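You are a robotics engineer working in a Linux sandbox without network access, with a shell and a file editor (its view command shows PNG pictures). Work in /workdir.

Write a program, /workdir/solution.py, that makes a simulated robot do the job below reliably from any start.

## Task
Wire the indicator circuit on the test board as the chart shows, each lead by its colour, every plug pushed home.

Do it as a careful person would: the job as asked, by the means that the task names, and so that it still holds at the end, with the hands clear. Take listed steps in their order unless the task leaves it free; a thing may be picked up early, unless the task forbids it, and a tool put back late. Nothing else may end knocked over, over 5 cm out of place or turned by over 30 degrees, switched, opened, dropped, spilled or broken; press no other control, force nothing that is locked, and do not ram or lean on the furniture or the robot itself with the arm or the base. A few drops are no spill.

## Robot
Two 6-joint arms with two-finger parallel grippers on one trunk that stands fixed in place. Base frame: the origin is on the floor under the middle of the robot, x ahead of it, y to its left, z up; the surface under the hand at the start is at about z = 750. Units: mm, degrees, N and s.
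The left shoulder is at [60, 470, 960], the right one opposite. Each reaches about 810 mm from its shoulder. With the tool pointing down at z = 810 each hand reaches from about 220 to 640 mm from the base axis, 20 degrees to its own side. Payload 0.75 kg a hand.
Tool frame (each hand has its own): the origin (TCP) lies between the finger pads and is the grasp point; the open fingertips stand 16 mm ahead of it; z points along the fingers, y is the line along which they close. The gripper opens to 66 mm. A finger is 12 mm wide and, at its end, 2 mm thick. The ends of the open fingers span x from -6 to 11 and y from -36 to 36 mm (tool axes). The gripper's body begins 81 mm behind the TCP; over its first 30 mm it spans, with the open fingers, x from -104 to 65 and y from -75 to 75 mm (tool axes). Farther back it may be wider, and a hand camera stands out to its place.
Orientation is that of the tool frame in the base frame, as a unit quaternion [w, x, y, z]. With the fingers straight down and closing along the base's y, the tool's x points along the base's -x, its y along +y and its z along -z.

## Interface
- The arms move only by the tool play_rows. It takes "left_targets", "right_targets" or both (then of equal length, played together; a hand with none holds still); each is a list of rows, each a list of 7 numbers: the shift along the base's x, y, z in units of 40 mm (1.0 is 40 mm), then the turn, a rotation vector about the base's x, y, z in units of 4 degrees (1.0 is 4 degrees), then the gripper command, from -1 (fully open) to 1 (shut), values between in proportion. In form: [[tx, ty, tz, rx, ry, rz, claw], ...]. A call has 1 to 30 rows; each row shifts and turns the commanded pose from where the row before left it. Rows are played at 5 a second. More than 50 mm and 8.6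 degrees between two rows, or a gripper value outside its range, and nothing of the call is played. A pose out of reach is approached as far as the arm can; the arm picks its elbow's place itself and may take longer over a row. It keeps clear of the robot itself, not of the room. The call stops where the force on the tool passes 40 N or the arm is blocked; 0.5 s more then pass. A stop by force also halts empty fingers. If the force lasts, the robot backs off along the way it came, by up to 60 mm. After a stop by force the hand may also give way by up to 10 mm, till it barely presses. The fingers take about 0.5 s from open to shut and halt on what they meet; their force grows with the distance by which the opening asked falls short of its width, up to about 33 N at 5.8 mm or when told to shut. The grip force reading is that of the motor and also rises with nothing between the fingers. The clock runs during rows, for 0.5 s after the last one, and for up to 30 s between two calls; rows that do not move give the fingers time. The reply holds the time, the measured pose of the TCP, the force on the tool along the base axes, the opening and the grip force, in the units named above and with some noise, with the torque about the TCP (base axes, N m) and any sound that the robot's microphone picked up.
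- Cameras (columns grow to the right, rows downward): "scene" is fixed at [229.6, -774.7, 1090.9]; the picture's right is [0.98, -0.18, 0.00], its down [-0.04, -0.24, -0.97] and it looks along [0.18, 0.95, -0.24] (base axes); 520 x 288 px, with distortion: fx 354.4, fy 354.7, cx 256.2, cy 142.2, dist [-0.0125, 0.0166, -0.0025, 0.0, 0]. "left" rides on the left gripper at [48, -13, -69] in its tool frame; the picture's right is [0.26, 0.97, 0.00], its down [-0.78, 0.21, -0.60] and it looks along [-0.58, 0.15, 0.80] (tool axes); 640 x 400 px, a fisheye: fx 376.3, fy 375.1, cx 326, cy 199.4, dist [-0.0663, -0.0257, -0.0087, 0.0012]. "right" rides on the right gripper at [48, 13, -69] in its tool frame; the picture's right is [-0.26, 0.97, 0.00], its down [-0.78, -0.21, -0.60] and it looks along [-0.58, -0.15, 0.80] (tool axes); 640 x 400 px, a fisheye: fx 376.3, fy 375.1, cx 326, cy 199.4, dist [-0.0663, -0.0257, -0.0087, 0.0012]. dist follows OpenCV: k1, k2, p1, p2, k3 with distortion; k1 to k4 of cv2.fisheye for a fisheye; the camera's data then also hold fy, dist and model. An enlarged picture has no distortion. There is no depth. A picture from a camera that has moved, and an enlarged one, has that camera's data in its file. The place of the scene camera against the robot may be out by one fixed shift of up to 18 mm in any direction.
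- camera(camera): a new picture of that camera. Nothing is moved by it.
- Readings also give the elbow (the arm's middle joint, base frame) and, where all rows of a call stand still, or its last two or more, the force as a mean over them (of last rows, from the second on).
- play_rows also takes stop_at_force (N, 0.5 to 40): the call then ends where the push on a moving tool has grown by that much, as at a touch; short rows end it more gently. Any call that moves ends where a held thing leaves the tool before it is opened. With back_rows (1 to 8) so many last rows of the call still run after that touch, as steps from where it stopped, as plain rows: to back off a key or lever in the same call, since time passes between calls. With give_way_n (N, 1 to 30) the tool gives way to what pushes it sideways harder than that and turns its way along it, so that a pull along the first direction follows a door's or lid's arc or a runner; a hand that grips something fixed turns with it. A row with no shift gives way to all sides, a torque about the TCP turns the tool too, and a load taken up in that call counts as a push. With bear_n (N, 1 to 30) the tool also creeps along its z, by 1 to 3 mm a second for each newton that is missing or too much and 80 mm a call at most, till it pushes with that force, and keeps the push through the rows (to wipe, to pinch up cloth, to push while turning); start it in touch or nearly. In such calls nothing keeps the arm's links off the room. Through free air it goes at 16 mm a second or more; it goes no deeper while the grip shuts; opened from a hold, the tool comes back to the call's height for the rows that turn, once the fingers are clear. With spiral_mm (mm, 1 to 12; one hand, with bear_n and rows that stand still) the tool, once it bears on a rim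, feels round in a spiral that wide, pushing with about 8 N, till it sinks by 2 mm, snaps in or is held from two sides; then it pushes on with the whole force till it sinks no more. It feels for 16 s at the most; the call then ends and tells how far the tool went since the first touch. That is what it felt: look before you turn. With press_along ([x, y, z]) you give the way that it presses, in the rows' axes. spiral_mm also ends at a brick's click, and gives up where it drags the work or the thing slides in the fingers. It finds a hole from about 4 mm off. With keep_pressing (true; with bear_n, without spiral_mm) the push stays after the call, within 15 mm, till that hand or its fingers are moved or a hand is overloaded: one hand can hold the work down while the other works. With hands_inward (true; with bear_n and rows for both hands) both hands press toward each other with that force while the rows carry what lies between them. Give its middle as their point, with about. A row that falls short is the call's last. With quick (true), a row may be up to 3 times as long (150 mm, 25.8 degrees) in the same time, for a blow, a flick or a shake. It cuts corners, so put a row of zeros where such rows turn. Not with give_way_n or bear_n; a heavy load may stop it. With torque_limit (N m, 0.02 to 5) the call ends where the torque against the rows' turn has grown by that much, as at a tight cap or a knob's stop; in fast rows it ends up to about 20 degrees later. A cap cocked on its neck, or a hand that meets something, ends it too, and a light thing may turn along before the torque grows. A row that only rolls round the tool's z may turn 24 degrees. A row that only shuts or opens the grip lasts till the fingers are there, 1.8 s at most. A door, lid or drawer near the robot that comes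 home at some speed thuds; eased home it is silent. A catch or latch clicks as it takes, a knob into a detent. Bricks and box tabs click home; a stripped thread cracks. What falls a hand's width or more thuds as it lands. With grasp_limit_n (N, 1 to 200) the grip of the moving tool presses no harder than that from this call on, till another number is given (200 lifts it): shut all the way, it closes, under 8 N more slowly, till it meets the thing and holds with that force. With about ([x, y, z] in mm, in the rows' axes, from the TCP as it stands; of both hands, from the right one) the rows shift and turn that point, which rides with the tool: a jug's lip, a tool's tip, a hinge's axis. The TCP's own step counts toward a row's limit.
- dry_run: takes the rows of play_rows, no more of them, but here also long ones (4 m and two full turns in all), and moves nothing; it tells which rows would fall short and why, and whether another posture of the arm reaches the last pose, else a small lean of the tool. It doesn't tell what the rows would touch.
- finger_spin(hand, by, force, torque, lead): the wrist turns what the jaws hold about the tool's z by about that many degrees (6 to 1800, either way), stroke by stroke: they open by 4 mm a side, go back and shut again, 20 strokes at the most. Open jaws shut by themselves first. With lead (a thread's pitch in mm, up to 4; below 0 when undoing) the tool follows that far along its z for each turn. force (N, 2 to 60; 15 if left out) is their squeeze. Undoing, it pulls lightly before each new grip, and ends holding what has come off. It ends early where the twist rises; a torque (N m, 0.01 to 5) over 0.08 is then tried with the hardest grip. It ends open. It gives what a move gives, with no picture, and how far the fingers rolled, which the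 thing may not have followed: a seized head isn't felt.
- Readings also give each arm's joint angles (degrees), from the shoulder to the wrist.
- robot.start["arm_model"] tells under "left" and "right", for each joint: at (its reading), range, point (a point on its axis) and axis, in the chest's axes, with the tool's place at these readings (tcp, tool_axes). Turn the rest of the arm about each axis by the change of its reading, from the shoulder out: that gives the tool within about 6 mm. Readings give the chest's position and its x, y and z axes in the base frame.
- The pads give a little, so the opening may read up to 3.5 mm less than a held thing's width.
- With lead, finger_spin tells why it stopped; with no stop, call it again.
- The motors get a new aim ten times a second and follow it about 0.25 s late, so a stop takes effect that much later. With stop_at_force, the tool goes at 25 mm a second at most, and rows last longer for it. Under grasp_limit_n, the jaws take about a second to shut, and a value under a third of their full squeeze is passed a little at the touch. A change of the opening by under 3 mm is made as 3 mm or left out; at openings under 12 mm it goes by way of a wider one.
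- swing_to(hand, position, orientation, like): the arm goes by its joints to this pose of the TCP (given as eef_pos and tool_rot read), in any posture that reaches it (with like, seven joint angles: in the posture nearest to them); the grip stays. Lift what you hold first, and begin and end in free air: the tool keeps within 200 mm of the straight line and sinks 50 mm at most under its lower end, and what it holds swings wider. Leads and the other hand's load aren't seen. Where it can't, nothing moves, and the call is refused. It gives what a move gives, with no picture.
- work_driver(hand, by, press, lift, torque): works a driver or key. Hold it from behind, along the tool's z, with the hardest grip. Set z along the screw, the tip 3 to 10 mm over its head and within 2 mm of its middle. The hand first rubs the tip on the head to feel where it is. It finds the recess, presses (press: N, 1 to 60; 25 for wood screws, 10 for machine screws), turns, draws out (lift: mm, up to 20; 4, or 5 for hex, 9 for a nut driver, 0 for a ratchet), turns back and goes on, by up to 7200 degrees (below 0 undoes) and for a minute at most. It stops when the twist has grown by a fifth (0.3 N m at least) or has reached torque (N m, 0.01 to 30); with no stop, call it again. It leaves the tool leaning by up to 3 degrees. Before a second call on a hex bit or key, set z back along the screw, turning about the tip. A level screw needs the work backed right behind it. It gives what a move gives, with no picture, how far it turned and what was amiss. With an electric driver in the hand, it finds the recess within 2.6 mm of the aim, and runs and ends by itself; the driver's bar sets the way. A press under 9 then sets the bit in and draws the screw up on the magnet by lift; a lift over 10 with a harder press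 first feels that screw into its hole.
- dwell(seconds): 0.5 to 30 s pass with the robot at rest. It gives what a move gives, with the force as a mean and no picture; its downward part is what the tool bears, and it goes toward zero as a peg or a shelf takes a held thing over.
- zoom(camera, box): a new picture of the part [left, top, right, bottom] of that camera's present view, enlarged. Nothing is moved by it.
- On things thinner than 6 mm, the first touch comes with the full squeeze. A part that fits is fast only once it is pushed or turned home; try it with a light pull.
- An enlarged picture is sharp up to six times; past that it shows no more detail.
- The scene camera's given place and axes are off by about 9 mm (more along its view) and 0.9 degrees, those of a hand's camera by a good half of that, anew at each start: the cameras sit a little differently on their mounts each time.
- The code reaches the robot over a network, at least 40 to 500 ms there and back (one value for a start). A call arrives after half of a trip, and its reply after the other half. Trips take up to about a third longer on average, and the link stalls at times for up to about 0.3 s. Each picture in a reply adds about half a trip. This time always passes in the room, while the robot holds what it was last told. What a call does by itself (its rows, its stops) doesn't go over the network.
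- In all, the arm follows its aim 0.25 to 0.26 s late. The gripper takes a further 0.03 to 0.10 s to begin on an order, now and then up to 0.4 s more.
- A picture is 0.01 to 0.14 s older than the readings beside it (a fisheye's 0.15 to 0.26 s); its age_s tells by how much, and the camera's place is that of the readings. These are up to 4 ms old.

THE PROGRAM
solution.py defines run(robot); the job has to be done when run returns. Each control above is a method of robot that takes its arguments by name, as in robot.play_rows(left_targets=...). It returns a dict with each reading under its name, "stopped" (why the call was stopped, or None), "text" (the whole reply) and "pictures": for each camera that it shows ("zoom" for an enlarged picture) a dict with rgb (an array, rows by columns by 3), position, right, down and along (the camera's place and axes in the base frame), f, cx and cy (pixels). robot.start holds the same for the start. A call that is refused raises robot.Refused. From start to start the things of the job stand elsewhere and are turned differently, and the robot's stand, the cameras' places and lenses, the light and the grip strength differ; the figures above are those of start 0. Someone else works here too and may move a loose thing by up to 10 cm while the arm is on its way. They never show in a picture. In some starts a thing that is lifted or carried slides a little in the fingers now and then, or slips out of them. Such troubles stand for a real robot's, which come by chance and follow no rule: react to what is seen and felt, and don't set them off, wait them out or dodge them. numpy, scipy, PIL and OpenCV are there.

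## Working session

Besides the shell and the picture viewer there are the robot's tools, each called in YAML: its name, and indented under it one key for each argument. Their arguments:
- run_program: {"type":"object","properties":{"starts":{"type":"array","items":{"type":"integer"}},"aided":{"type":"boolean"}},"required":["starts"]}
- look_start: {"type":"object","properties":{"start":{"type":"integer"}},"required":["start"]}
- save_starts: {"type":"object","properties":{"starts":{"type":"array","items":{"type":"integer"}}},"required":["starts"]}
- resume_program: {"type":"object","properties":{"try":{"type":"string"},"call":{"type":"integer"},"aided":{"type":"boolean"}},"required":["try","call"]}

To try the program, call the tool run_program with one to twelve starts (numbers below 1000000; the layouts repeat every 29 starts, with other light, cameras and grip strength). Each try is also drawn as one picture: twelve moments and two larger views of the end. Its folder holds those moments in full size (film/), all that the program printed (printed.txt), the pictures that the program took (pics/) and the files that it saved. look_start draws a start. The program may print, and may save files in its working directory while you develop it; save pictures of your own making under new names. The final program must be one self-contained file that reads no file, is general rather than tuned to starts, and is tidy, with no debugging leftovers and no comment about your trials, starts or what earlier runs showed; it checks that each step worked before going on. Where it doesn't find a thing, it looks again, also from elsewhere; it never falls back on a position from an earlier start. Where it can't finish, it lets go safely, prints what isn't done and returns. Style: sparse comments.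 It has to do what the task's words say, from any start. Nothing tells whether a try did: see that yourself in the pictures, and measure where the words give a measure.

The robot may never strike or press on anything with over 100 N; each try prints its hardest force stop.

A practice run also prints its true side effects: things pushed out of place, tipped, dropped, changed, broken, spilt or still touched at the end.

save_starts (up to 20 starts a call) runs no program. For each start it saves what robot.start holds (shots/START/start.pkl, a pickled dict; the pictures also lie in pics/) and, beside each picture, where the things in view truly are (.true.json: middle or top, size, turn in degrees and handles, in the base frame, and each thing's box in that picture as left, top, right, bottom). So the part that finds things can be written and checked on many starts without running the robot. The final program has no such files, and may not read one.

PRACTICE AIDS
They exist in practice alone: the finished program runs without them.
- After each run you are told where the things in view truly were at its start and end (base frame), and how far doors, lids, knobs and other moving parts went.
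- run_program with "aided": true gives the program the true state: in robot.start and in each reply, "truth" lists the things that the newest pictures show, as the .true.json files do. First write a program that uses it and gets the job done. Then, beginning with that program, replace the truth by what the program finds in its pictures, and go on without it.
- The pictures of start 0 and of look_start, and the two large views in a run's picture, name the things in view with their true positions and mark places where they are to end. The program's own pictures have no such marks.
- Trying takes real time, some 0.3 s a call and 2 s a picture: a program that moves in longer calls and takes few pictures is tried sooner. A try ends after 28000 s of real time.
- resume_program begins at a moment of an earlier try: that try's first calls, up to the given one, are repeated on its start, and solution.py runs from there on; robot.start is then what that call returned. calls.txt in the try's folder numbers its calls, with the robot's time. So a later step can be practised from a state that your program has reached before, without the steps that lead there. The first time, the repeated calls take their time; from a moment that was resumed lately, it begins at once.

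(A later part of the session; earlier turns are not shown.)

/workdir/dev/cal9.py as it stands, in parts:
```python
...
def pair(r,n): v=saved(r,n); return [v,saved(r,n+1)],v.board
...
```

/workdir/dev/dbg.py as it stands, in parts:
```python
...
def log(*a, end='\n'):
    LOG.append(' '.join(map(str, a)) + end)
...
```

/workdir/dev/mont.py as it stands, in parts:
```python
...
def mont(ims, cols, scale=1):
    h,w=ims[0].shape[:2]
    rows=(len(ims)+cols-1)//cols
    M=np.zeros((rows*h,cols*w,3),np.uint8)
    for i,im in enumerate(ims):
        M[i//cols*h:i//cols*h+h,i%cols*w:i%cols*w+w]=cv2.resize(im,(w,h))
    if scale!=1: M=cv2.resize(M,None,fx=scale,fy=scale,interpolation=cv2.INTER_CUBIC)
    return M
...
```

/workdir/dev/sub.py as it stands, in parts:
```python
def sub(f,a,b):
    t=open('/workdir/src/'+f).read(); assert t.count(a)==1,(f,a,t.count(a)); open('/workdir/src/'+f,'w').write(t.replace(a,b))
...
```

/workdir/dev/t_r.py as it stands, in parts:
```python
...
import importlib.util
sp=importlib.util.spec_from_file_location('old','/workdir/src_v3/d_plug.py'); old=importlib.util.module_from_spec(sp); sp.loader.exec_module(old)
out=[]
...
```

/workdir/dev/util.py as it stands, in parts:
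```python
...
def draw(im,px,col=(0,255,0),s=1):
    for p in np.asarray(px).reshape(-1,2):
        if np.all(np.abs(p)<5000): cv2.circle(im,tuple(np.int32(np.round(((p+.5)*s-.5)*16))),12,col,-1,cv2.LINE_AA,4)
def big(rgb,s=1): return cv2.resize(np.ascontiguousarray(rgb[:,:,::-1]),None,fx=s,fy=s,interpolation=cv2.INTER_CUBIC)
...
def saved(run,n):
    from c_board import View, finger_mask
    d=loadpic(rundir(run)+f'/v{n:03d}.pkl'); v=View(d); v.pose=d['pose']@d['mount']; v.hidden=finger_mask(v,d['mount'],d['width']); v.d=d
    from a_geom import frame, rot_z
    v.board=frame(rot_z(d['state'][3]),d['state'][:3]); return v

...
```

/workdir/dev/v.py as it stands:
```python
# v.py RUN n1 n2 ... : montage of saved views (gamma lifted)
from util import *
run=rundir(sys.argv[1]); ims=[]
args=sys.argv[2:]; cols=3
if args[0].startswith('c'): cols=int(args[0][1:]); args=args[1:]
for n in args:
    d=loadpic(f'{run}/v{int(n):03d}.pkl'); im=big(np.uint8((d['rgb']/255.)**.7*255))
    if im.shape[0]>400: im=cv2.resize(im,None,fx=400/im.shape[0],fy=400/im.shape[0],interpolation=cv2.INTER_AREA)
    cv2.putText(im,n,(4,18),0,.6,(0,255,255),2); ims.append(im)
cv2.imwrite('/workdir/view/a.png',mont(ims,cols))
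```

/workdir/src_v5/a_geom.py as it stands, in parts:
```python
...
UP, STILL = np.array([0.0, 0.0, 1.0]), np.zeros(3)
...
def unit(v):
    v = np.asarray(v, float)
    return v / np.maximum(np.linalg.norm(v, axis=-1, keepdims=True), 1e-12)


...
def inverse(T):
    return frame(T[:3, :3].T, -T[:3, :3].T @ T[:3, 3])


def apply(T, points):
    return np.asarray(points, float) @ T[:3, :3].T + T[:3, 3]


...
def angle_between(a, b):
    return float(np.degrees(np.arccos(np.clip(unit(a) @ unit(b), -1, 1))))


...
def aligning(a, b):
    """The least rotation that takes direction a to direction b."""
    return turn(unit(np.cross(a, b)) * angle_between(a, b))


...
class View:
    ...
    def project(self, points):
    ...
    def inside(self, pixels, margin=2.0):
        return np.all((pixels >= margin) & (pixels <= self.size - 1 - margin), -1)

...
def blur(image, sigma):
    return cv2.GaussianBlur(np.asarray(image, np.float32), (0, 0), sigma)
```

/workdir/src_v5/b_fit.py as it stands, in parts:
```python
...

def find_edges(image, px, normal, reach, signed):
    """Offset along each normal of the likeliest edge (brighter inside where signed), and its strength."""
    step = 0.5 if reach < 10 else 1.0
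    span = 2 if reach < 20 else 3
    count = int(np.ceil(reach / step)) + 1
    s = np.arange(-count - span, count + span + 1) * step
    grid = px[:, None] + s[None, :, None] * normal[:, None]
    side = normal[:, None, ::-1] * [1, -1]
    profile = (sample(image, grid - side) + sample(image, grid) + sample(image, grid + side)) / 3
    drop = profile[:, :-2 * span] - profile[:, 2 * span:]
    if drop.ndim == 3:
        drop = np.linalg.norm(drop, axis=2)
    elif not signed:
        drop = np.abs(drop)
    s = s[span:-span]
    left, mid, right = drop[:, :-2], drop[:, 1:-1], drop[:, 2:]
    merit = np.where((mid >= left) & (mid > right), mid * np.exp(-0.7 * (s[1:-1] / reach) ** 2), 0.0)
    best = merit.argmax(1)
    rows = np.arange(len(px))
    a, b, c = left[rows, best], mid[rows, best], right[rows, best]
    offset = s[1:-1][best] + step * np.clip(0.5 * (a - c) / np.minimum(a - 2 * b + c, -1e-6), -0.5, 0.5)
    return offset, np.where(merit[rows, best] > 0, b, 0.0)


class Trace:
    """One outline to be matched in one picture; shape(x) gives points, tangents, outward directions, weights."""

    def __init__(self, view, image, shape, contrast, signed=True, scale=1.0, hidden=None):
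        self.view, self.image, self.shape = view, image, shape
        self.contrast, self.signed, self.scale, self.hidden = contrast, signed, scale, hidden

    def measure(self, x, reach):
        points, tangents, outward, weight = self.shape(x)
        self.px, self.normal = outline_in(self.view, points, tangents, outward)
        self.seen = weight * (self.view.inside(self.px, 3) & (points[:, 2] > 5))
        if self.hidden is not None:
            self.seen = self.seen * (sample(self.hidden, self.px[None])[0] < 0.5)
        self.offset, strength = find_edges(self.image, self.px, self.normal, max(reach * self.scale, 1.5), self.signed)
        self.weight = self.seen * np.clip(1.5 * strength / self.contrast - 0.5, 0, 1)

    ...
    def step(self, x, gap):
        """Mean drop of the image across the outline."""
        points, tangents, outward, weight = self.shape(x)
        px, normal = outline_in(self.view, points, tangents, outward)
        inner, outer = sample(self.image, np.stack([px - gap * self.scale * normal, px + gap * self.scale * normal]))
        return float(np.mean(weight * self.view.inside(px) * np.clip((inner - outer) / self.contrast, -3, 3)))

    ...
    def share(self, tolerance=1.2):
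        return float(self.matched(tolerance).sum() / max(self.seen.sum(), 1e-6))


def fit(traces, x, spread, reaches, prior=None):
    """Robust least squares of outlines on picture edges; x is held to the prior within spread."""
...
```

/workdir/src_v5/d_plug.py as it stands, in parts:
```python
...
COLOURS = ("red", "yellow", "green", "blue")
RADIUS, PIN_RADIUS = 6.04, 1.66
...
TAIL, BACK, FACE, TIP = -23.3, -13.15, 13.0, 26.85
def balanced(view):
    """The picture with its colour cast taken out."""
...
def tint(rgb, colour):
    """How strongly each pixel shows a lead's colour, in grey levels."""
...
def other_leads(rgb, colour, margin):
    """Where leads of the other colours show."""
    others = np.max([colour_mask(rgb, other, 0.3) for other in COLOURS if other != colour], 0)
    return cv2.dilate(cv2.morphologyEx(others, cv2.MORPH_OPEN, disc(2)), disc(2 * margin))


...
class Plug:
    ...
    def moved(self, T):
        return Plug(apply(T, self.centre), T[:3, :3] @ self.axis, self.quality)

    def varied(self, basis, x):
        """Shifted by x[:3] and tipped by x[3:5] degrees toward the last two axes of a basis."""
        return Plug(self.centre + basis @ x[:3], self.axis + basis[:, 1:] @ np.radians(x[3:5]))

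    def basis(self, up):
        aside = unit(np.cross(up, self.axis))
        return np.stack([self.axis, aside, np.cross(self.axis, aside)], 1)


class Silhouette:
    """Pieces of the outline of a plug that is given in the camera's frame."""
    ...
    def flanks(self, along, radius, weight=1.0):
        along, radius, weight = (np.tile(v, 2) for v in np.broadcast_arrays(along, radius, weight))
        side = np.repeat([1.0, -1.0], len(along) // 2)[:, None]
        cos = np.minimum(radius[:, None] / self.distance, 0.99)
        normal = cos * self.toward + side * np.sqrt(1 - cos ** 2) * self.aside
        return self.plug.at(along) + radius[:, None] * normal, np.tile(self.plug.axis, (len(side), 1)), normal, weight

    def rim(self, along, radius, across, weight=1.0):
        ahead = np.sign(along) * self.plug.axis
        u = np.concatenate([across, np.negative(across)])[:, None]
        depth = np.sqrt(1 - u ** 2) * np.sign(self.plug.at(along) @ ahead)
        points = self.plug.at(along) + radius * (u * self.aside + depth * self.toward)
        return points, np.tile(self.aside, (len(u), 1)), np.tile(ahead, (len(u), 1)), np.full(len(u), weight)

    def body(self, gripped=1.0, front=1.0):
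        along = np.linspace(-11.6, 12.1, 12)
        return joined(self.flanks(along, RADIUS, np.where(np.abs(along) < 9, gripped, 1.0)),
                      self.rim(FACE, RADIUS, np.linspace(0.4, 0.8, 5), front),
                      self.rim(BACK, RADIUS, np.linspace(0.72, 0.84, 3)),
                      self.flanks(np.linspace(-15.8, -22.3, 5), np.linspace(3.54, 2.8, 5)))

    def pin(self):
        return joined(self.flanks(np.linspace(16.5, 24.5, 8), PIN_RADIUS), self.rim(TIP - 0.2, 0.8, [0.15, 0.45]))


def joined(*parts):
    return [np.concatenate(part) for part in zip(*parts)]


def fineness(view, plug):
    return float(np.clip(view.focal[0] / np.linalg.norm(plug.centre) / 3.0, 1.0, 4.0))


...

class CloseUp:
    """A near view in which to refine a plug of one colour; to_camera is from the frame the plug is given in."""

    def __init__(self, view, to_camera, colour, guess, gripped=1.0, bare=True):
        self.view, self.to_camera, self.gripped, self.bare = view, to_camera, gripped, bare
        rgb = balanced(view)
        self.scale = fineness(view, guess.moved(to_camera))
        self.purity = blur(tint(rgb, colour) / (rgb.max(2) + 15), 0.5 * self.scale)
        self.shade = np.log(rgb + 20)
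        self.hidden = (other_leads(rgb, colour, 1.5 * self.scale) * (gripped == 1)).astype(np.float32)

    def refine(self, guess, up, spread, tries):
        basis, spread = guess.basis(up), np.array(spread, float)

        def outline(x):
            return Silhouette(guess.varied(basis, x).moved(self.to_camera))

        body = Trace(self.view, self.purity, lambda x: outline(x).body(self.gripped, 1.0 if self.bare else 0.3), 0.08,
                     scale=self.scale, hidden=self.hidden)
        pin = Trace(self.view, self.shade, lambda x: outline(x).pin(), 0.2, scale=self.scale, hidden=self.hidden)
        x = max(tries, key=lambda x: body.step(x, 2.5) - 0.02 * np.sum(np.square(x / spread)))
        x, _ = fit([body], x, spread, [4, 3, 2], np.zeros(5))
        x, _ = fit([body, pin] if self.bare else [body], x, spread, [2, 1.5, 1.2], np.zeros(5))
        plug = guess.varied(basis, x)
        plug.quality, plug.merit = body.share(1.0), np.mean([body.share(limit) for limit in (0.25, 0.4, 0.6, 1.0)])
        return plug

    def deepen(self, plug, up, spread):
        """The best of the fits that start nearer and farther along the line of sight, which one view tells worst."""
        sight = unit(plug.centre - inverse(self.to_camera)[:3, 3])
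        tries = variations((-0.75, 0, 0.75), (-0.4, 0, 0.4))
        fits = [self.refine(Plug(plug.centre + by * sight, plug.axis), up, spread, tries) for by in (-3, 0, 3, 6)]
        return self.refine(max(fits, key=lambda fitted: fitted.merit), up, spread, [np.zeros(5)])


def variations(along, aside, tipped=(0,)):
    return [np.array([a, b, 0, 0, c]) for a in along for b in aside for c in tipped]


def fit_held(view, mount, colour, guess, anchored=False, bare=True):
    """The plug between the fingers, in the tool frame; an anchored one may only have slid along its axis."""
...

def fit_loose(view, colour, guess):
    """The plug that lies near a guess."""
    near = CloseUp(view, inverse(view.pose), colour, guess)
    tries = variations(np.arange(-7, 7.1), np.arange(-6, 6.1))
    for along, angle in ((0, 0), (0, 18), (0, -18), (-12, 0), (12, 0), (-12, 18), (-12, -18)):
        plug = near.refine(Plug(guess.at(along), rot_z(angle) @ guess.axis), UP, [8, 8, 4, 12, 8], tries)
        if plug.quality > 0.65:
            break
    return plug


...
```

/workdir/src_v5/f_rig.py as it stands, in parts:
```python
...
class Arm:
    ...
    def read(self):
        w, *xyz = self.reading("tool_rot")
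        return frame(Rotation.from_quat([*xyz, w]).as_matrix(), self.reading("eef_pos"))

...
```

```bash
cd /workdir/dev; cat > hb_make.py <<'E'
from util import *
from d_plug import *
OFF=[192,144,80,32,-32,-80,-144,-192]
items=[]
for r in ('32','36','42'):
    for d in sorted(glob.glob(f'/workdir/runs/{int(r):03d}_start*')):
        run=f'{r}/{d.split("start")[1]}'
        try: C=pickle.load(open(d+'/cal.pkl','rb'))
        except Exception as e: print(d,e); continue
        y0=[c[6][1]-OFF[c[2]] for c in C if c[6][2]<805.5 and c[7]<4]
        if not y0: continue
        y0=np.median(y0)
        for col,arm,i,n,off,axis,tc,tt,lc,la,_ in C:
            if off[2]<31 or tt>12 or (run=='42/18' and arm=='right'): continue
            try: v=saved(run,n)
            except Exception: continue
            R=v.d['pose'][:3,:3]; R=aligning(R@la,axis)@R
            t=tc-np.array([523,y0+OFF[i],793.])+2*UP
            items.append(dict(run=run,n=n,col=col,arm=arm,R=R,true=lc+R.T@(t-off),tilt=tt,lc=lc,la=la,mount=v.d['mount']))
print(len(items)); pickle.dump(items,open('hb.pkl','wb'))
for arm in ('right','left'):
    T=np.array([it['true'] for it in items if it['arm']==arm]); L=np.array([it['lc'] for it in items if it['arm']==arm])
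    print(arm,len(T),'true y',T[:,1].mean(),T[:,1].std(),'fit y',L[:,1].mean(),L[:,1].std(),'err',(L-T).mean(0),(L-T).std(0))
for col in COLOURS:
    E=np.array([(it['lc']-it['true'])@unit(it['true']-it['mount'][:3,3]) for it in items if it['col']==col]); print(col,len(E),E.mean().round(2),E.std().round(2),np.percentile(E,[1,5,50,95,99]))
    E=np.array([angle_between(it['R']@it['la'],-UP)-it['tilt'] for it in items if it['col']==col]); print('  tilt',np.percentile(E,[1,5,25,50,75,95,99]))
E
python3 hb_make.py
```

```text
650
right 349 true y -0.23545601728528587 0.5591320327195948 fit y -0.0682785434293535 0.2081729001716483 err [-0.33  0.17  0.17] [0.51 0.58 0.92]
left 301 true y 0.40921931118460364 0.5662177333108718 fit y 0.36946114659370677 0.4267923238532611 err [-0.32 -0.04  0.09] [0.89 0.63 1.59]
red 168 0.13 1.2 [-2.28 -1.61  0.06  1.89  3.97]
  tilt [-9.5  -2.72 -0.85 -0.33  0.29  1.75 10.33]
yellow 164 -0.06 1.21 [-2.39 -1.86 -0.14  2.    4.34]
  tilt [-3.67 -2.66 -0.87 -0.49  0.24  1.79  2.45]
green 153 0.22 0.79 [-1.71 -1.    0.27  1.34  2.28]
  tilt [-4.52 -2.13 -1.31 -0.61 -0.18  1.44  3.44]
blue 165 0.7 2.04 [-2.08 -0.69  0.39  2.19 11.9 ]
  tilt [-5.08 -4.43 -1.35 -0.7  -0.08  1.42  2.46]
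```

```bash
cd /workdir/dev; cat > t4.py <<'E'
from util import *
from d_plug import *
items=pickle.load(open('hb.pkl','rb'))
err=lambda it:(it['lc']-it['true'])@unit(it['true']-it['mount'][:3,3])
seen=set(); ims=[]
for it in sorted(items,key=lambda it:-abs(err(it))):
    k=(it['run'],it['col'],it['arm'])
    if k in seen: continue
    seen.add(k); print(k,it['n'],round(err(it),1),it['tilt'],round(angle_between(it['R']@it['la'],-UP),1),it['true'].round(1),round(90-angle_between(it['la'],UP)))
    v=saved(it['run'],it['n']); near=CloseUp(v,inverse(it['mount']),it['col'],Plug(it['lc'],it['la']),0.3)
    c=v.project(apply(inverse(it['mount']),it['lc'])).astype(int); s=int(v.scale*55)
    box=(slice(max(c[1]-int(2*s),0),c[1]+int(1.6*s)),slice(c[0]-s,c[0]+s))
    a=big(np.uint8((v.rgb/255.)**.45*255)); sil=Silhouette(Plug(it['lc'],it['la']).moved(inverse(it['mount'])))
    draw(a,v.project(np.concatenate([sil.body()[0],sil.pin()[0]])),(255,0,255))
    b=cv2.cvtColor(np.uint8(np.clip(near.purity*500,0,255)),cv2.COLOR_GRAY2BGR)
    ims+=[cv2.resize(x[box],(240,420),interpolation=cv2.INTER_AREA) for x in (a,b)]
    if len(seen)==8: break
print(v.rgb.shape,v.scale,near.scale)
cv2.imwrite('/workdir/view/a.png',mont(ims,8))
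E
python3 t4.py
```

```text
('42/6', 'blue', 'left') 130 13.1 3 7.0 [ 3.3  2.  11.3] 27
('36/19', 'red', 'left') 105 6.5 4 0.5 [ 3.4 -0.1 14.7] 39
('42/9', 'yellow', 'right') 163 6.0 1 1.7 [6.4 0.4 7.6] 29
('42/26', 'yellow', 'right') 126 4.8 1 2.9 [ 1.5 -0.4 11.5] 37
('36/1', 'red', 'left') 59 -4.8 1 1.1 [ 3.9  0.9 16.7] 37
('42/6', 'blue', 'right') 159 4.6 9 4.5 [-0.6  0.5 10.7] 24
('32/5', 'yellow', 'right') 117 3.3 1 3.1 [ 3.   0.  13.9] 32
('42/21', 'blue', 'right') 33 -3.2 2 2.6 [ 4.8  0.1 15.7] 33
(640, 640, 3) 2.028723404255319 2.5991473777466667
```

View /workdir/view/a.png

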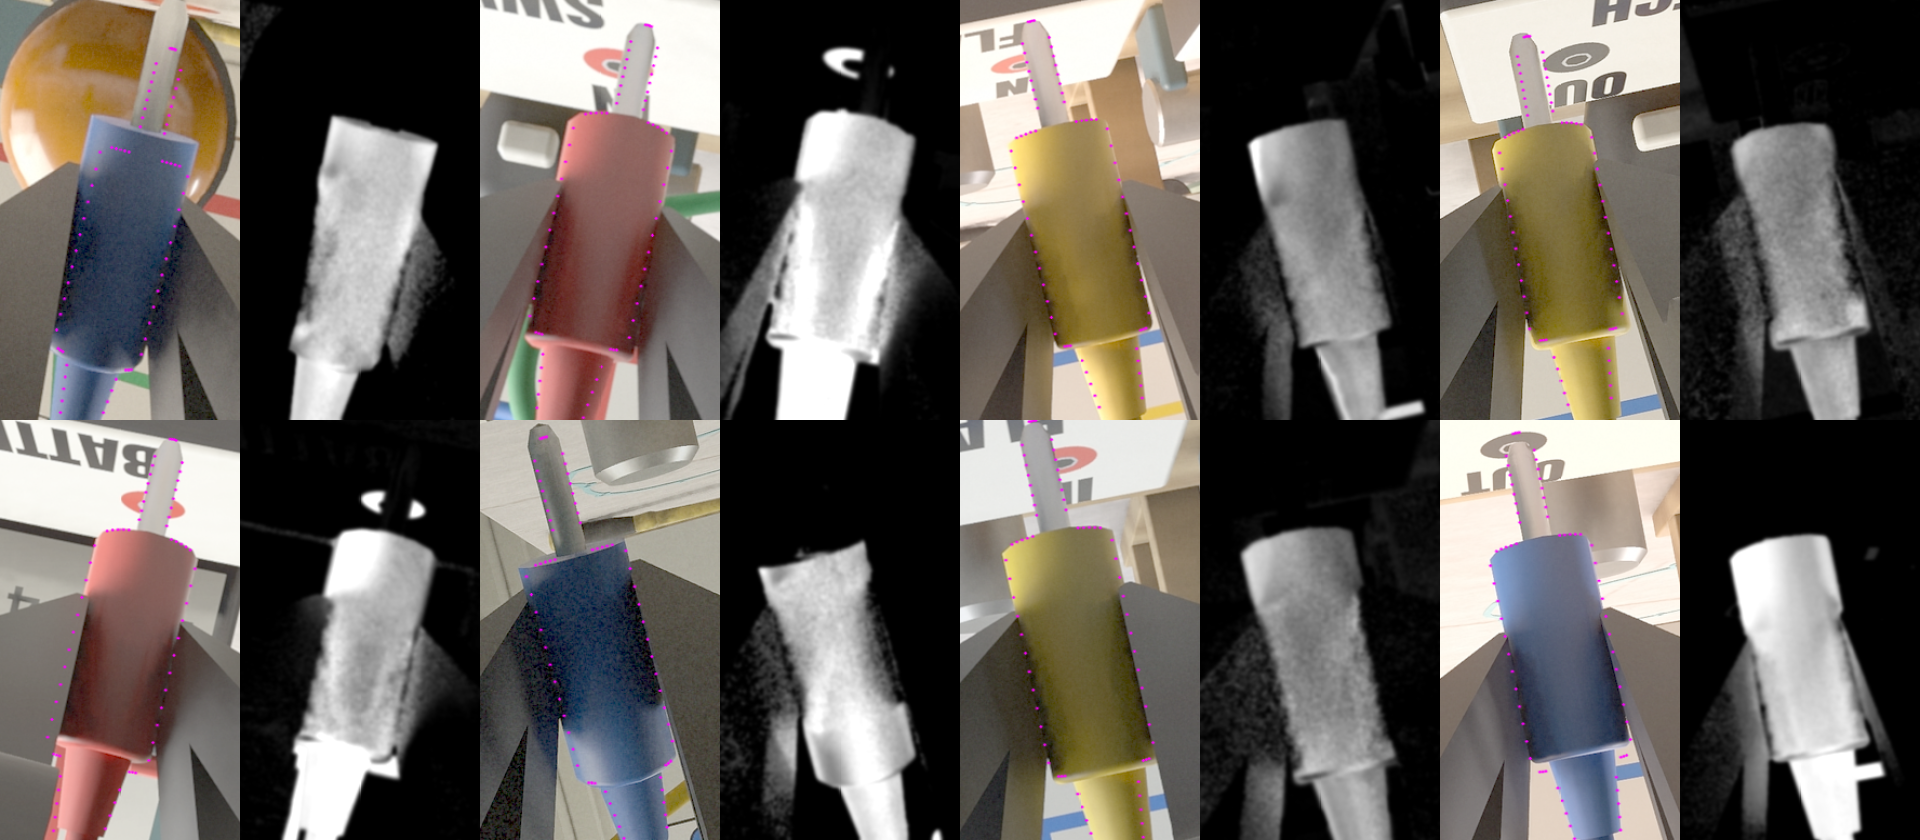

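```bash
cd /workdir/dev; cat > hb.py <<'E'
from util import *
from d_plug import *
import d_plug, time, importlib
from multiprocessing import Pool
items=pickle.load(open('hb.pkl','rb'))
def err(it,c): return (c-it['true'])@unit(it['true']-it['mount'][:3,3])
def bad(it): return max(abs(err(it,it['lc']))/2, abs(angle_between(it['R']@it['la'],-UP)-it['tilt'])/2.5)
rng=np.random.default_rng(0)
order=sorted(range(len(items)),key=lambda i:-bad(items[i]))
sel=order[:70]+list(rng.choice(order[70:],110,replace=False))
import hv
def one(i):
    it=items[i]; v=saved(it['run'],it['n']); out=[]
    for name in sys.argv[1:]:
        t=time.time(); p=getattr(hv,name)(v,it['mount'],it['col'],Plug([3.9,0,12.1],[.788,0,.616]))
        out.append((err(it,p.centre),angle_between(it['R']@p.axis,-UP)-it['tilt'],p.quality,time.time()-t,*p.centre,*p.axis))
    return out
if __name__=='__main__':
    R=np.array(Pool(2).map(one,sel,3)); pickle.dump((sel,sys.argv[1:],R),open('hb_out.pkl','wb'))
    for k,name in enumerate(sys.argv[1:]):
        for part,r in (('hard',R[:70,k]),('rest',R[70:,k])):
            print(f"{name:8s} {part} sight mean {r[:,0].mean():.2f} rms {np.sqrt((r[:,0]**2).mean()):.2f} >2.5: {(abs(r[:,0])>2.5).sum():2d} | tilt mean {r[:,1].mean():.2f} rms {np.sqrt((r[:,1]**2).mean()):.2f} >3: {(abs(r[:,1])>3).sum():2d} | q {np.percentile(r[:,2],[0,5,50]).round(2)} y {r[:,5].mean():.2f}+-{r[:,5].std():.2f} yaw sd {np.degrees(r[:,8].std()):.1f} t {r[:,3].mean():.2f}")
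E
cat > hv.py <<'E'
from d_plug import *
A=fit_held
def held(view,mount,colour,guess,gripped=0.3,sy=0.35,syaw=1.2,shade=0.0,depths=(-4,-2,0,2,4),pinw=True):
    near=CloseUp(view,inverse(mount),colour,guess,gripped)
    base=Plug(guess.centre*[1,0,1],guess.axis*[1,0,1]); normal=unit(np.cross([0,1.,0],base.axis)); basis=base.basis(normal)
    spread=np.array([8,sy,4,syaw,12.])
    outline=lambda x: Silhouette(base.varied(basis,x).moved(near.to_camera))
    body=Trace(view,near.purity,lambda x: outline(x).body(gripped),0.08,scale=near.scale)
    pin=Trace(view,near.shade,lambda x: outline(x).pin(),0.2,scale=near.scale)
    tries=variations(np.arange(-15,15.1,0.75),(-0.6,0,0.6),range(-24,25,12))
    x0=max(tries,key=lambda x: body.step(x,2.5)-0.02*np.sum(np.square(x/[8,.8,2.5,2,12])))
    x0,_=fit([body],x0,spread,[4,3,2],np.zeros(5))
    sight=basis.T@unit(base.centre-mount[:3,3]); best=None
    traces=[body,pin]+([Trace(view,near.shade,lambda x: outline(x).body(gripped),shade,scale=near.scale)] if shade else [])
    for by in depths:
        x=x0+np.r_[by*sight,0,0]
        x,_=fit([body],x,spread,[3,2],np.zeros(5))
        x,_=fit(traces,x,spread,[2,1.5,1.2],np.zeros(5))
        merit=np.mean([body.share(l) for l in (.25,.4,.6,1.)])+(0.3*np.mean([pin.share(l) for l in (.25,.4,.6,1.)]) if pinw else 0)
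        if best is None or merit>best[0]: best=merit,x,body.share(1.0)
    p=base.varied(basis,best[1]); p.quality=best[2]; return p
from functools import partial
B=held
C=partial(held,gripped=0.0)
D=partial(held,gripped=0.0,shade=0.3)
E_=partial(held,gripped=0.0,sy=0.8,syaw=2)
E
python3 hb.py A B C D E_
```

```text
A        hard sight mean 0.22 rms 2.03 >2.5: 15 | tilt mean 0.18 rms 3.06 >3: 16 | q [0.44 0.56 0.78] y 0.08+-0.35 yaw sd 0.8 t 0.48
A        rest sight mean -0.04 rms 0.94 >2.5:  4 | tilt mean 0.12 rms 1.57 >3:  4 | q [0.62 0.66 0.81] y 0.09+-0.23 yaw sd 0.6 t 0.50
B        hard sight mean -0.58 rms 1.86 >2.5:  7 | tilt mean -0.40 rms 2.23 >3: 10 | q [0.4  0.58 0.76] y 0.06+-0.17 yaw sd 0.5 t 0.43
B        rest sight mean -0.15 rms 0.89 >2.5:  2 | tilt mean 0.03 rms 1.22 >3:  3 | q [0.59 0.66 0.79] y 0.06+-0.18 yaw sd 0.4 t 0.46
C        hard sight mean -0.40 rms 1.84 >2.5:  9 | tilt mean -0.26 rms 2.20 >3:  9 | q [0.41 0.64 0.85] y 0.07+-0.18 yaw sd 0.5 t 0.43
C        rest sight mean -0.18 rms 1.06 >2.5:  3 | tilt mean 0.01 rms 1.37 >3:  2 | q [0.61 0.71 0.87] y 0.05+-0.17 yaw sd 0.4 t 0.46
D        hard sight mean -0.29 rms 1.77 >2.5:  8 | tilt mean -0.09 rms 2.13 >3: 10 | q [0.41 0.61 0.86] y 0.08+-0.18 yaw sd 0.5 t 0.47
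D        rest sight mean -0.02 rms 0.85 >2.5:  1 | tilt mean 0.03 rms 1.50 >3:  5 | q [0.68 0.74 0.88] y 0.09+-0.19 yaw sd 0.5 t 0.49
E_       hard sight mean -0.36 rms 1.94 >2.5: 10 | tilt mean -0.37 rms 2.26 >3: 10 | q [0.34 0.56 0.85] y 0.09+-0.24 yaw sd 0.6 t 0.43
E_       rest sight mean -0.10 rms 0.96 >2.5:  2 | tilt mean -0.00 rms 1.12 >3:  3 | q [0.59 0.73 0.88] y 0.06+-0.20 yaw sd 0.5 t 0.46
```

```bash
cd /workdir/dev; cat > hb_show.py <<'E'
from util import *
from d_plug import *
items=pickle.load(open('hb.pkl','rb')); sel,names,R=pickle.load(open('hb_out.pkl','rb')); k=names.index(sys.argv[1])
seen=set(); ims=[]
for j in np.argsort(-np.maximum(abs(R[:,k,0])/2.5,abs(R[:,k,1])/3)):
    it=items[sel[j]]; key=(it['run'],it['col'],it['arm'])
    if key in seen: continue
    seen.add(key); p=Plug(R[j,k,4:7],R[j,k,7:10])
    print(key,it['n'],'sight',R[j,:,0].round(1),'tilt',R[j,:,1].round(1),'true tilt',it['tilt'],'q',R[j,k,2].round(2),it['true'].round(1),round(90-angle_between(p.axis,UP)))
    v=saved(it['run'],it['n'])
    c=v.project(apply(inverse(it['mount']),p.centre)).astype(int); s=int(v.scale*55)
    box=(slice(max(c[1]-int(2.3*s),0),c[1]+int(2*s)),slice(c[0]-s,c[0]+s))
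    a=big(np.uint8((v.rgb/255.)**.45*255)); sil=Silhouette(p.moved(inverse(it['mount'])))
    draw(a,v.project(np.concatenate([sil.body()[0],sil.pin()[0]])),(255,0,255))
    ims.append(cv2.resize(a[box],(240,500),interpolation=cv2.INTER_AREA))
    if len(seen)==8: break
cv2.imwrite('/workdir/view/a.png',mont(ims,8))
E
python3 hb_show.py B
```

```text
('36/5', 'blue', 'right') 178 sight [-0.6 -9.3 -7.7 -7.6 -8.1] tilt [-2.6 -7.  -4.9 -4.8 -5.3] true tilt 8 q 0.4 [-7.5 -0.3 14.1] 29
('42/6', 'blue', 'left') 130 sight [ 0.1  0.  -0.  -0.7  0. ] tilt [7.5 7.3 6.8 6.5 7.5] true tilt 3 q 0.74 [ 3.3  2.  11.3] 31
('42/9', 'yellow', 'right') 163 sight [5.8 5.7 5.7 5.7 5.7] tilt [0.5 1.9 1.8 1.5 1.7] true tilt 1 q 0.89 [6.4 0.4 7.6] 33
('42/17', 'red', 'right') 77 sight [ 1.5 -0.   1.3  1.4  1.3] tilt [-0.6  6.1 -0.6 -0.7 -0.6] true tilt 2 q 0.83 [ 2.5 -0.3 13.2] 35
('36/19', 'red', 'left') 111 sight [1.9 0.9 1.  0.9 1.8] tilt [2.1 5.8 5.7 6.1 1.9] true tilt 10 q 0.86 [ 3.9  0.1 14.4] 37
('36/1', 'red', 'left') 59 sight [-4.6 -4.4 -4.4 -4.4 -4.8] tilt [ 0.4 -0.2 -0.1 -0.1  0.1] true tilt 1 q 0.63 [ 3.9  0.9 16.7] 37
('36/5', 'yellow', 'right') 69 sight [-0.4 -1.3 -1.1 -0.4 -1.2] tilt [-0.3  4.5  4.7  5.3  4.8] true tilt 1 q 0.66 [ 3.3 -1.2 11.8] 38
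('36/8', 'yellow', 'left') 137 sight [-3.7 -3.7 -3.8 -3.6 -3.7] tilt [-2.3 -2.5 -2.6 -2.3 -2.4] true tilt 4 q 0.65 [ 2.2  0.2 14.2] 27
```

View /workdir/view/a.png

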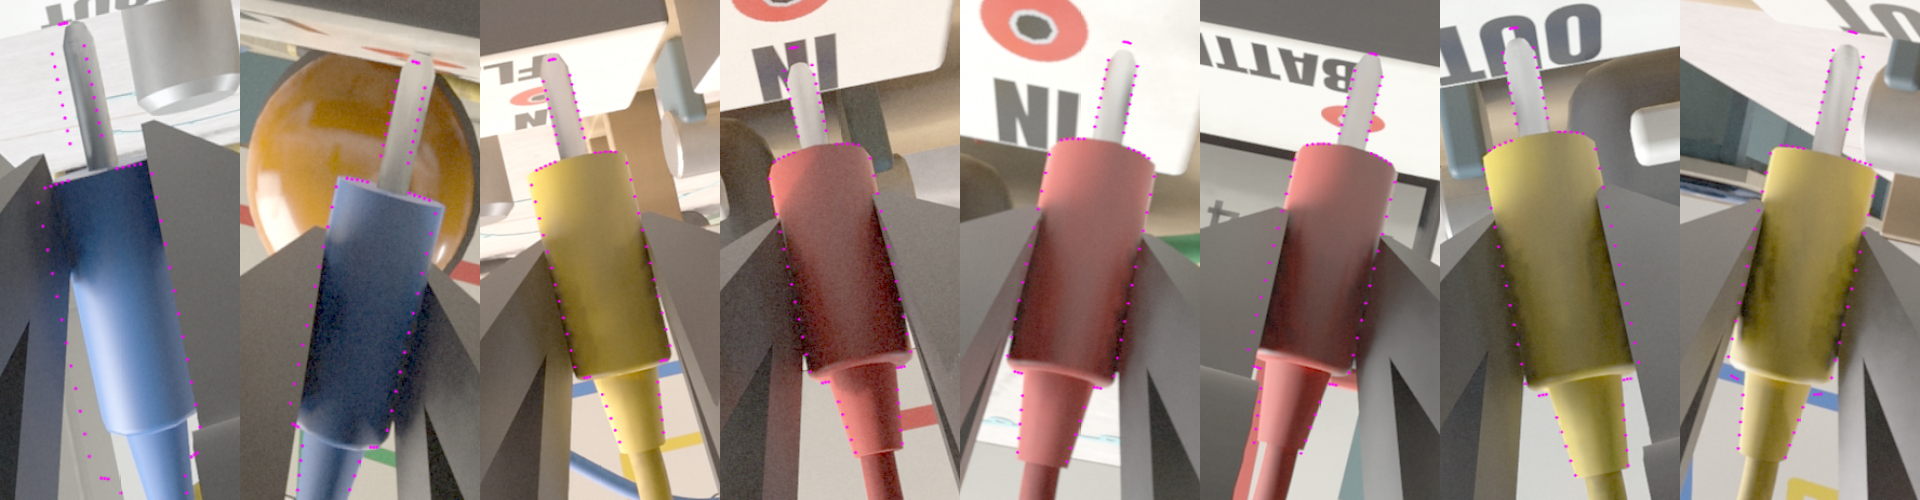

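```bash
cd /workdir/dev; cat > hv.py <<'E'
from d_plug import *
A=fit_held
def held(view,mount,colour,guess,gripped=0.15,sy=0.35,syaw=1.0,shade=0.0,depths=(-4,-2,0,2,4),leans=(-7,0,7),pinw=0.3,rimw=2.0):
    near=CloseUp(view,inverse(mount),colour,guess,gripped)
    base=Plug(guess.centre*[1,0,1],guess.axis*[1,0,1]); normal=unit(np.cross([0,1.,0],base.axis)); basis=base.basis(normal)
    spread=np.array([8,sy,4,syaw,12.])
    outline=lambda x: Silhouette(base.varied(basis,x).moved(near.to_camera))
    def bd(x):
        s=outline(x); along=np.linspace(-11.6,12.1,12)
        return joined(s.flanks(along,RADIUS,np.where(np.abs(along)<9,gripped,1.0)),s.rim(FACE,RADIUS,np.linspace(.4,.8,5)),s.rim(BACK,RADIUS,np.linspace(.72,.84,3),rimw),s.flanks(np.linspace(-15.8,-22.3,5),np.linspace(3.54,2.8,5)))
    def pn(x):
        s=outline(x); return joined(s.flanks(np.linspace(16.5,24.5,8),PIN_RADIUS),s.rim(TIP-.2,.8,[.15,.45],rimw))
    body=Trace(view,near.purity,bd,0.08,scale=near.scale)
    pin=Trace(view,near.shade,pn,0.2,scale=near.scale)
    tries=variations(np.arange(-15,15.1,0.75),(-0.6,0,0.6),range(-24,25,12))
    x0=max(tries,key=lambda x: body.step(x,2.5)-0.02*np.sum(np.square(x/[8,.8,2.5,2,12])))
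    x0,_=fit([body],x0,spread,[4,3,2],np.zeros(5))
    sight=basis.T@unit(base.varied(basis,x0).centre-mount[:3,3]); best=None
    traces=[body,pin]+([Trace(view,near.shade,bd,shade,scale=near.scale)] if shade else [])
    for by in depths:
      for lean in leans:
        x=x0+np.r_[by*sight,0,lean]
        x,_=fit(traces,x,spread,[3,2,1.5,1.2],np.zeros(5))
        merit=np.mean([body.share(l) for l in (.25,.4,.6,1.)])+pinw*np.mean([pin.share(l) for l in (.25,.4,.6,1.)])
        if best is None or merit>best[0]: best=merit,x,body.share(1.0)
    p=base.varied(basis,best[1]); p.quality=best[2]; return p
from functools import partial
B=held
C=partial(held,rimw=1.0)
D=partial(held,pinw=0.6,depths=(-5,-2.5,0,2.5,5))
F=partial(held,shade=0.3,depths=(-3,0,3))
E
python3 hb.py B C D F
```

```text
B        hard sight mean 0.16 rms 1.41 >2.5:  3 | tilt mean -0.71 rms 1.99 >3:  6 | q [0.36 0.58 0.82] y 0.08+-0.20 yaw sd 0.5 t 0.67
B        rest sight mean 0.10 rms 0.88 >2.5:  2 | tilt mean 0.04 rms 1.62 >3:  4 | q [0.6  0.65 0.84] y 0.07+-0.20 yaw sd 0.5 t 0.64
C        hard sight mean -0.70 rms 1.81 >2.5:  9 | tilt mean -0.50 rms 1.91 >3:  5 | q [0.39 0.61 0.77] y 0.07+-0.18 yaw sd 0.5 t 0.66
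C        rest sight mean -0.11 rms 0.87 >2.5:  2 | tilt mean -0.05 rms 1.10 >3:  3 | q [0.6  0.7  0.84] y 0.07+-0.19 yaw sd 0.5 t 0.63
D        hard sight mean -0.16 rms 1.52 >2.5:  6 | tilt mean -0.60 rms 1.85 >3:  5 | q [0.36 0.53 0.8 ] y 0.09+-0.20 yaw sd 0.5 t 0.67
D        rest sight mean 0.04 rms 0.92 >2.5:  2 | tilt mean -0.11 rms 1.05 >3:  2 | q [0.6  0.65 0.84] y 0.08+-0.21 yaw sd 0.5 t 0.62
F        hard sight mean 0.04 rms 1.28 >2.5:  3 | tilt mean -0.57 rms 1.79 >3:  6 | q [0.44 0.57 0.81] y 0.10+-0.22 yaw sd 0.5 t 0.66
F        rest sight mean 0.16 rms 0.88 >2.5:  2 | tilt mean -0.00 rms 1.51 >3:  4 | q [0.57 0.68 0.85] y 0.09+-0.21 yaw sd 0.5 t 0.62
```

```bash
cd /workdir/dev; cat sub.py; cp ../src/d_plug.py old_d_plug.py; cat > ed3.py <<'E'
from sub import *
f='d_plug.py'
sub(f,'''    def body(self, gripped=1.0, front=1.0):
''','''    def body(self, gripped=1.0, front=1.0, back=1.0):
''')
sub(f,"self.rim(BACK, RADIUS, np.linspace(0.72, 0.84, 3)),","self.rim(BACK, RADIUS, np.linspace(0.72, 0.84, 3), back),")
sub(f,"self.rim(TIP - 0.2, 0.8, [0.15, 0.45]))","self.rim(TIP - 0.2, 0.8, [0.15, 0.45], 2.0))")
s=open('/workdir/src/d_plug.py').read()
a=s.index('class CloseUp:'); b=s.index('def fit_loose(')
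s=s[:a]+'''class CloseUp:
    """A near view in which to refine a plug of one colour; to_camera is from the frame the plug is given in."""

    def __init__(self, view, to_camera, colour, guess, held=False, bare=True):
        self.view, self.to_camera, self.bare = view, to_camera, bare
        self.weights = 0.15 if held else 1.0, 1.0 if bare else 0.3, 2.0 if held else 1.0
        rgb = balanced(view)
        self.scale = fineness(view, guess.moved(to_camera))
        self.purity = blur(tint(rgb, colour) / (rgb.max(2) + 15), 0.5 * self.scale)
        self.shade = np.log(rgb + 20)
        self.hidden = None if held else other_leads(rgb, colour, 1.5 * self.scale).astype(np.float32)

    def refine(self, guess, up, spread, tries, restarts=((0, 0, 0, 0, 0),)):
        """Fits roughly from the best of some tries, then finely from each of some offsets."""
        basis, spread = guess.basis(up), np.array(spread, float)

        def outline(x):
            return Silhouette(guess.varied(basis, x).moved(self.to_camera))

        def sharpness(trace):
            return np.mean([trace.share(limit) for limit in (0.25, 0.4, 0.6, 1.0)])

        body = Trace(self.view, self.purity, lambda x: outline(x).body(*self.weights), 0.08, self.scale, self.hidden)
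        pin = Trace(self.view, self.shade, lambda x: outline(x).pin(), 0.2, self.scale, self.hidden)
        rough = max(tries, key=lambda x: body.step(x, 2.5) - 0.02 * np.sum(np.square(x / spread)))
        rough, _ = fit([body], rough, spread, [4, 3, 2], np.zeros(5))
        fits = []
        for offset in restarts:
            x, _ = fit([body, pin] if self.bare else [body], rough + offset, spread, [3, 2, 1.5, 1.2], np.zeros(5))
            plug = guess.varied(basis, x)
            plug.quality = body.share(1.0)
            fits.append((sharpness(body) + (0.5 * sharpness(pin) if self.bare else 0), plug))
        return max(fits, key=lambda pair: pair[0])[1]


def variations(along, aside, tipped=(0,)):
    return [np.array([a, b, 0, 0, c]) for a in along for b in aside for c in tipped]


def fit_held(view, mount, colour, guess, anchored=False, bare=True):
    """The plug between the fingers, in the tool frame; an anchored one may only have slid along its axis."""
    normal = unit(np.cross([0.0, 1.0, 0.0], guess.axis))
    near = CloseUp(view, inverse(mount), colour, guess, True, bare)
    if anchored:
        return near.refine(guess, normal, [4, 0.5, 0.15, 1, 0.4], variations(np.arange(-8, 4.1, 0.75), (-0.6, 0, 0.6)))
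    midway = Plug(guess.centre * [1, 0, 1], guess.axis * [1, 0, 1])
    # One view tells distance and lean worst, so the fit starts anew at several of each.
    sight = unit(midway.centre - mount[:3, 3]) @ midway.basis(normal)
    restarts = [np.r_[farther * sight, 0, tipped] for farther in (-5, -2.5, 0, 2.5, 5) for tipped in (-7, 0, 7)]
    tries = variations(np.arange(-15, 15.1, 0.75), (-0.6, 0, 0.6), range(-24, 25, 12))
    return near.refine(midway, normal, [8, 0.35, 4, 1, 12], tries, restarts)


'''+s[b:]
open('/workdir/src/d_plug.py','w').write(s)
f='b_fit.py'
sub(f,"def __init__(self, view, image, shape, contrast, signed=True, scale=1.0, hidden=None):","def __init__(self, view, image, shape, contrast, scale=1.0, hidden=None):")
sub(f,"self.contrast, self.signed, self.scale, self.hidden = contrast, signed, scale, hidden","self.contrast, self.scale, self.hidden = contrast, scale, hidden")
sub(f,"max(reach * self.scale, 1.5), self.signed)","max(reach * self.scale, 1.5))")
sub(f,'''def find_edges(image, px, normal, reach, signed):
    """Offset along each normal of the likeliest edge (brighter inside where signed), and its strength."""''','''def find_edges(image, px, normal, reach):
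    """Offset along each normal of the likeliest edge, and its strength; in a grey image, brighter inside."""''')
sub(f,'''    elif not signed:
        drop = np.abs(drop)
''','')
E
grep -n 'signed' ../src/*.py; python3 ed3.py; cat > hv.py <<'E'
from d_plug import *
A=fit_held
E
python3 hb.py A
cat > t5.py <<'E'
from util import *
from d_plug import *
import re
from multiprocessing import Pool
def job(a):
    s,col,n,c,ax,q=a; v=saved('42/'+s,n); p=fit_loose(v,col,Plug(c+[1,1,1],ax))
    return np.r_[p.centre-c,angle_between(p.axis,ax),p.quality-q]
J=[]
for s in ('6','17','19','21','3'):
    for l in open(f'/workdir/runs/042_start{s}/log.txt'):
        m=re.match(r'== (red|green|blue|yellow)',l)
        if m: col=m[1]
        m=re.match(r'close (\d+) \[(.*?)\] \[(.*?)\] (\S+)',l)
        if m: J.append((s,col,int(m[1]),np.array(m[2].split(),float),np.array(m[3].split(),float),float(m[4])))
R=np.array(Pool(2).map(job,J)); print(len(R)); print(np.percentile(R,[0,2,25,50,75,98,100],axis=0))
E
python3 t5.py
```

```text
def sub(f,a,b):
    t=open('/workdir/src/'+f).read(); assert t.count(a)==1,(f,a,t.count(a)); open('/workdir/src/'+f,'w').write(t.replace(a,b))
def between(f,a,b,new):
    t=open('/workdir/src/'+f).read(); assert t.count(a)==1,(f,a,t.count(a)); i=t.index(a); j=t.index(b,i+1) if b else len(t); open('/workdir/src/'+f,'w').write(t[:i]+new+t[j:])
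../src/b_fit.py:14:def find_edges(image, px, normal, reach, signed):
../src/b_fit.py:15:    """Offset along each normal of the likeliest edge (brighter inside where signed), and its strength."""
../src/b_fit.py:26:    elif not signed:
../src/b_fit.py:41:    def __init__(self, view, image, shape, contrast, signed=True, scale=1.0, hidden=None):
../src/b_fit.py:43:        self.contrast, self.signed, self.scale, self.hidden = contrast, signed, scale, hidden
../src/b_fit.py:51:        self.offset, strength = find_edges(self.image, self.px, self.normal, max(reach * self.scale, 1.5), self.signed)
A        hard sight mean -0.02 rms 1.54 >2.5:  6 | tilt mean -0.71 rms 1.98 >3:  7 | q [0.36 0.56 0.81] y 0.09+-0.21 yaw sd 0.5 t 0.54
A        rest sight mean 0.05 rms 0.96 >2.5:  3 | tilt mean -0.06 rms 1.40 >3:  2 | q [0.6  0.64 0.84] y 0.07+-0.21 yaw sd 0.5 t 0.52
157
[[-1.18 -6.36 -1.91  0.03 -0.59]
 [-0.29 -0.15 -1.31  0.04 -0.08]
 [-0.01 -0.01 -0.01  0.17  0.  ]
 [-0.    0.    0.02  0.25  0.  ]
 [ 0.    0.01  0.04  0.36  0.  ]
 [ 0.55  0.4   0.95  7.95  0.1 ]
 [ 9.5   0.5   2.52 14.9   0.2 ]]
```

```bash
cd /workdir; awk '/^== yellow \[ 296/,/unplug/' runs/042_start17/log.txt | cut -c1-170 | head -30; python3 dev/v.py 42/17 c3 24 25 26 27 28 29
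```

```text
== yellow [ 296. -245.  753.] -171 6 right 0.1 81
!! yellow a yellow plug is no longer where it was 83
   parked right False [ 0.1  0.5 -0.  -0.1 -0.4 -0.1]
plugs yellow [([297.0, -246.0, 756.0], -172, 0.9)] ['b<r', 'g<r', 'g<y', 'r<g']
== yellow [ 297. -246.  756.] -172 6 right 5.1 93
!! yellow a yellow plug is no longer where it was 95
   parked right False [ 0.4  0.5  0.1 -0.2 -0.4  0.1]
plugs yellow [([297.0, -245.0, 755.0], -171, 0.96)] ['b<r', 'g<r', 'g<y', 'r<g']
== yellow [ 297. -245.  755.] -171 6 right 10.1 105
!! yellow a yellow plug is no longer where it was 107
   parked right False [ 0.4  0.6 -0.2 -0.  -0.3 -0.1]
   parked right False [-0.1  0.9 -0.1 -0.1 -0.4 -0.2]
plugs yellow [([299.0, -246.0, 757.0], -168, 0.77)] ['b<r', 'g<r', 'g<y', 'r<g']
== unplug yellow 131
```

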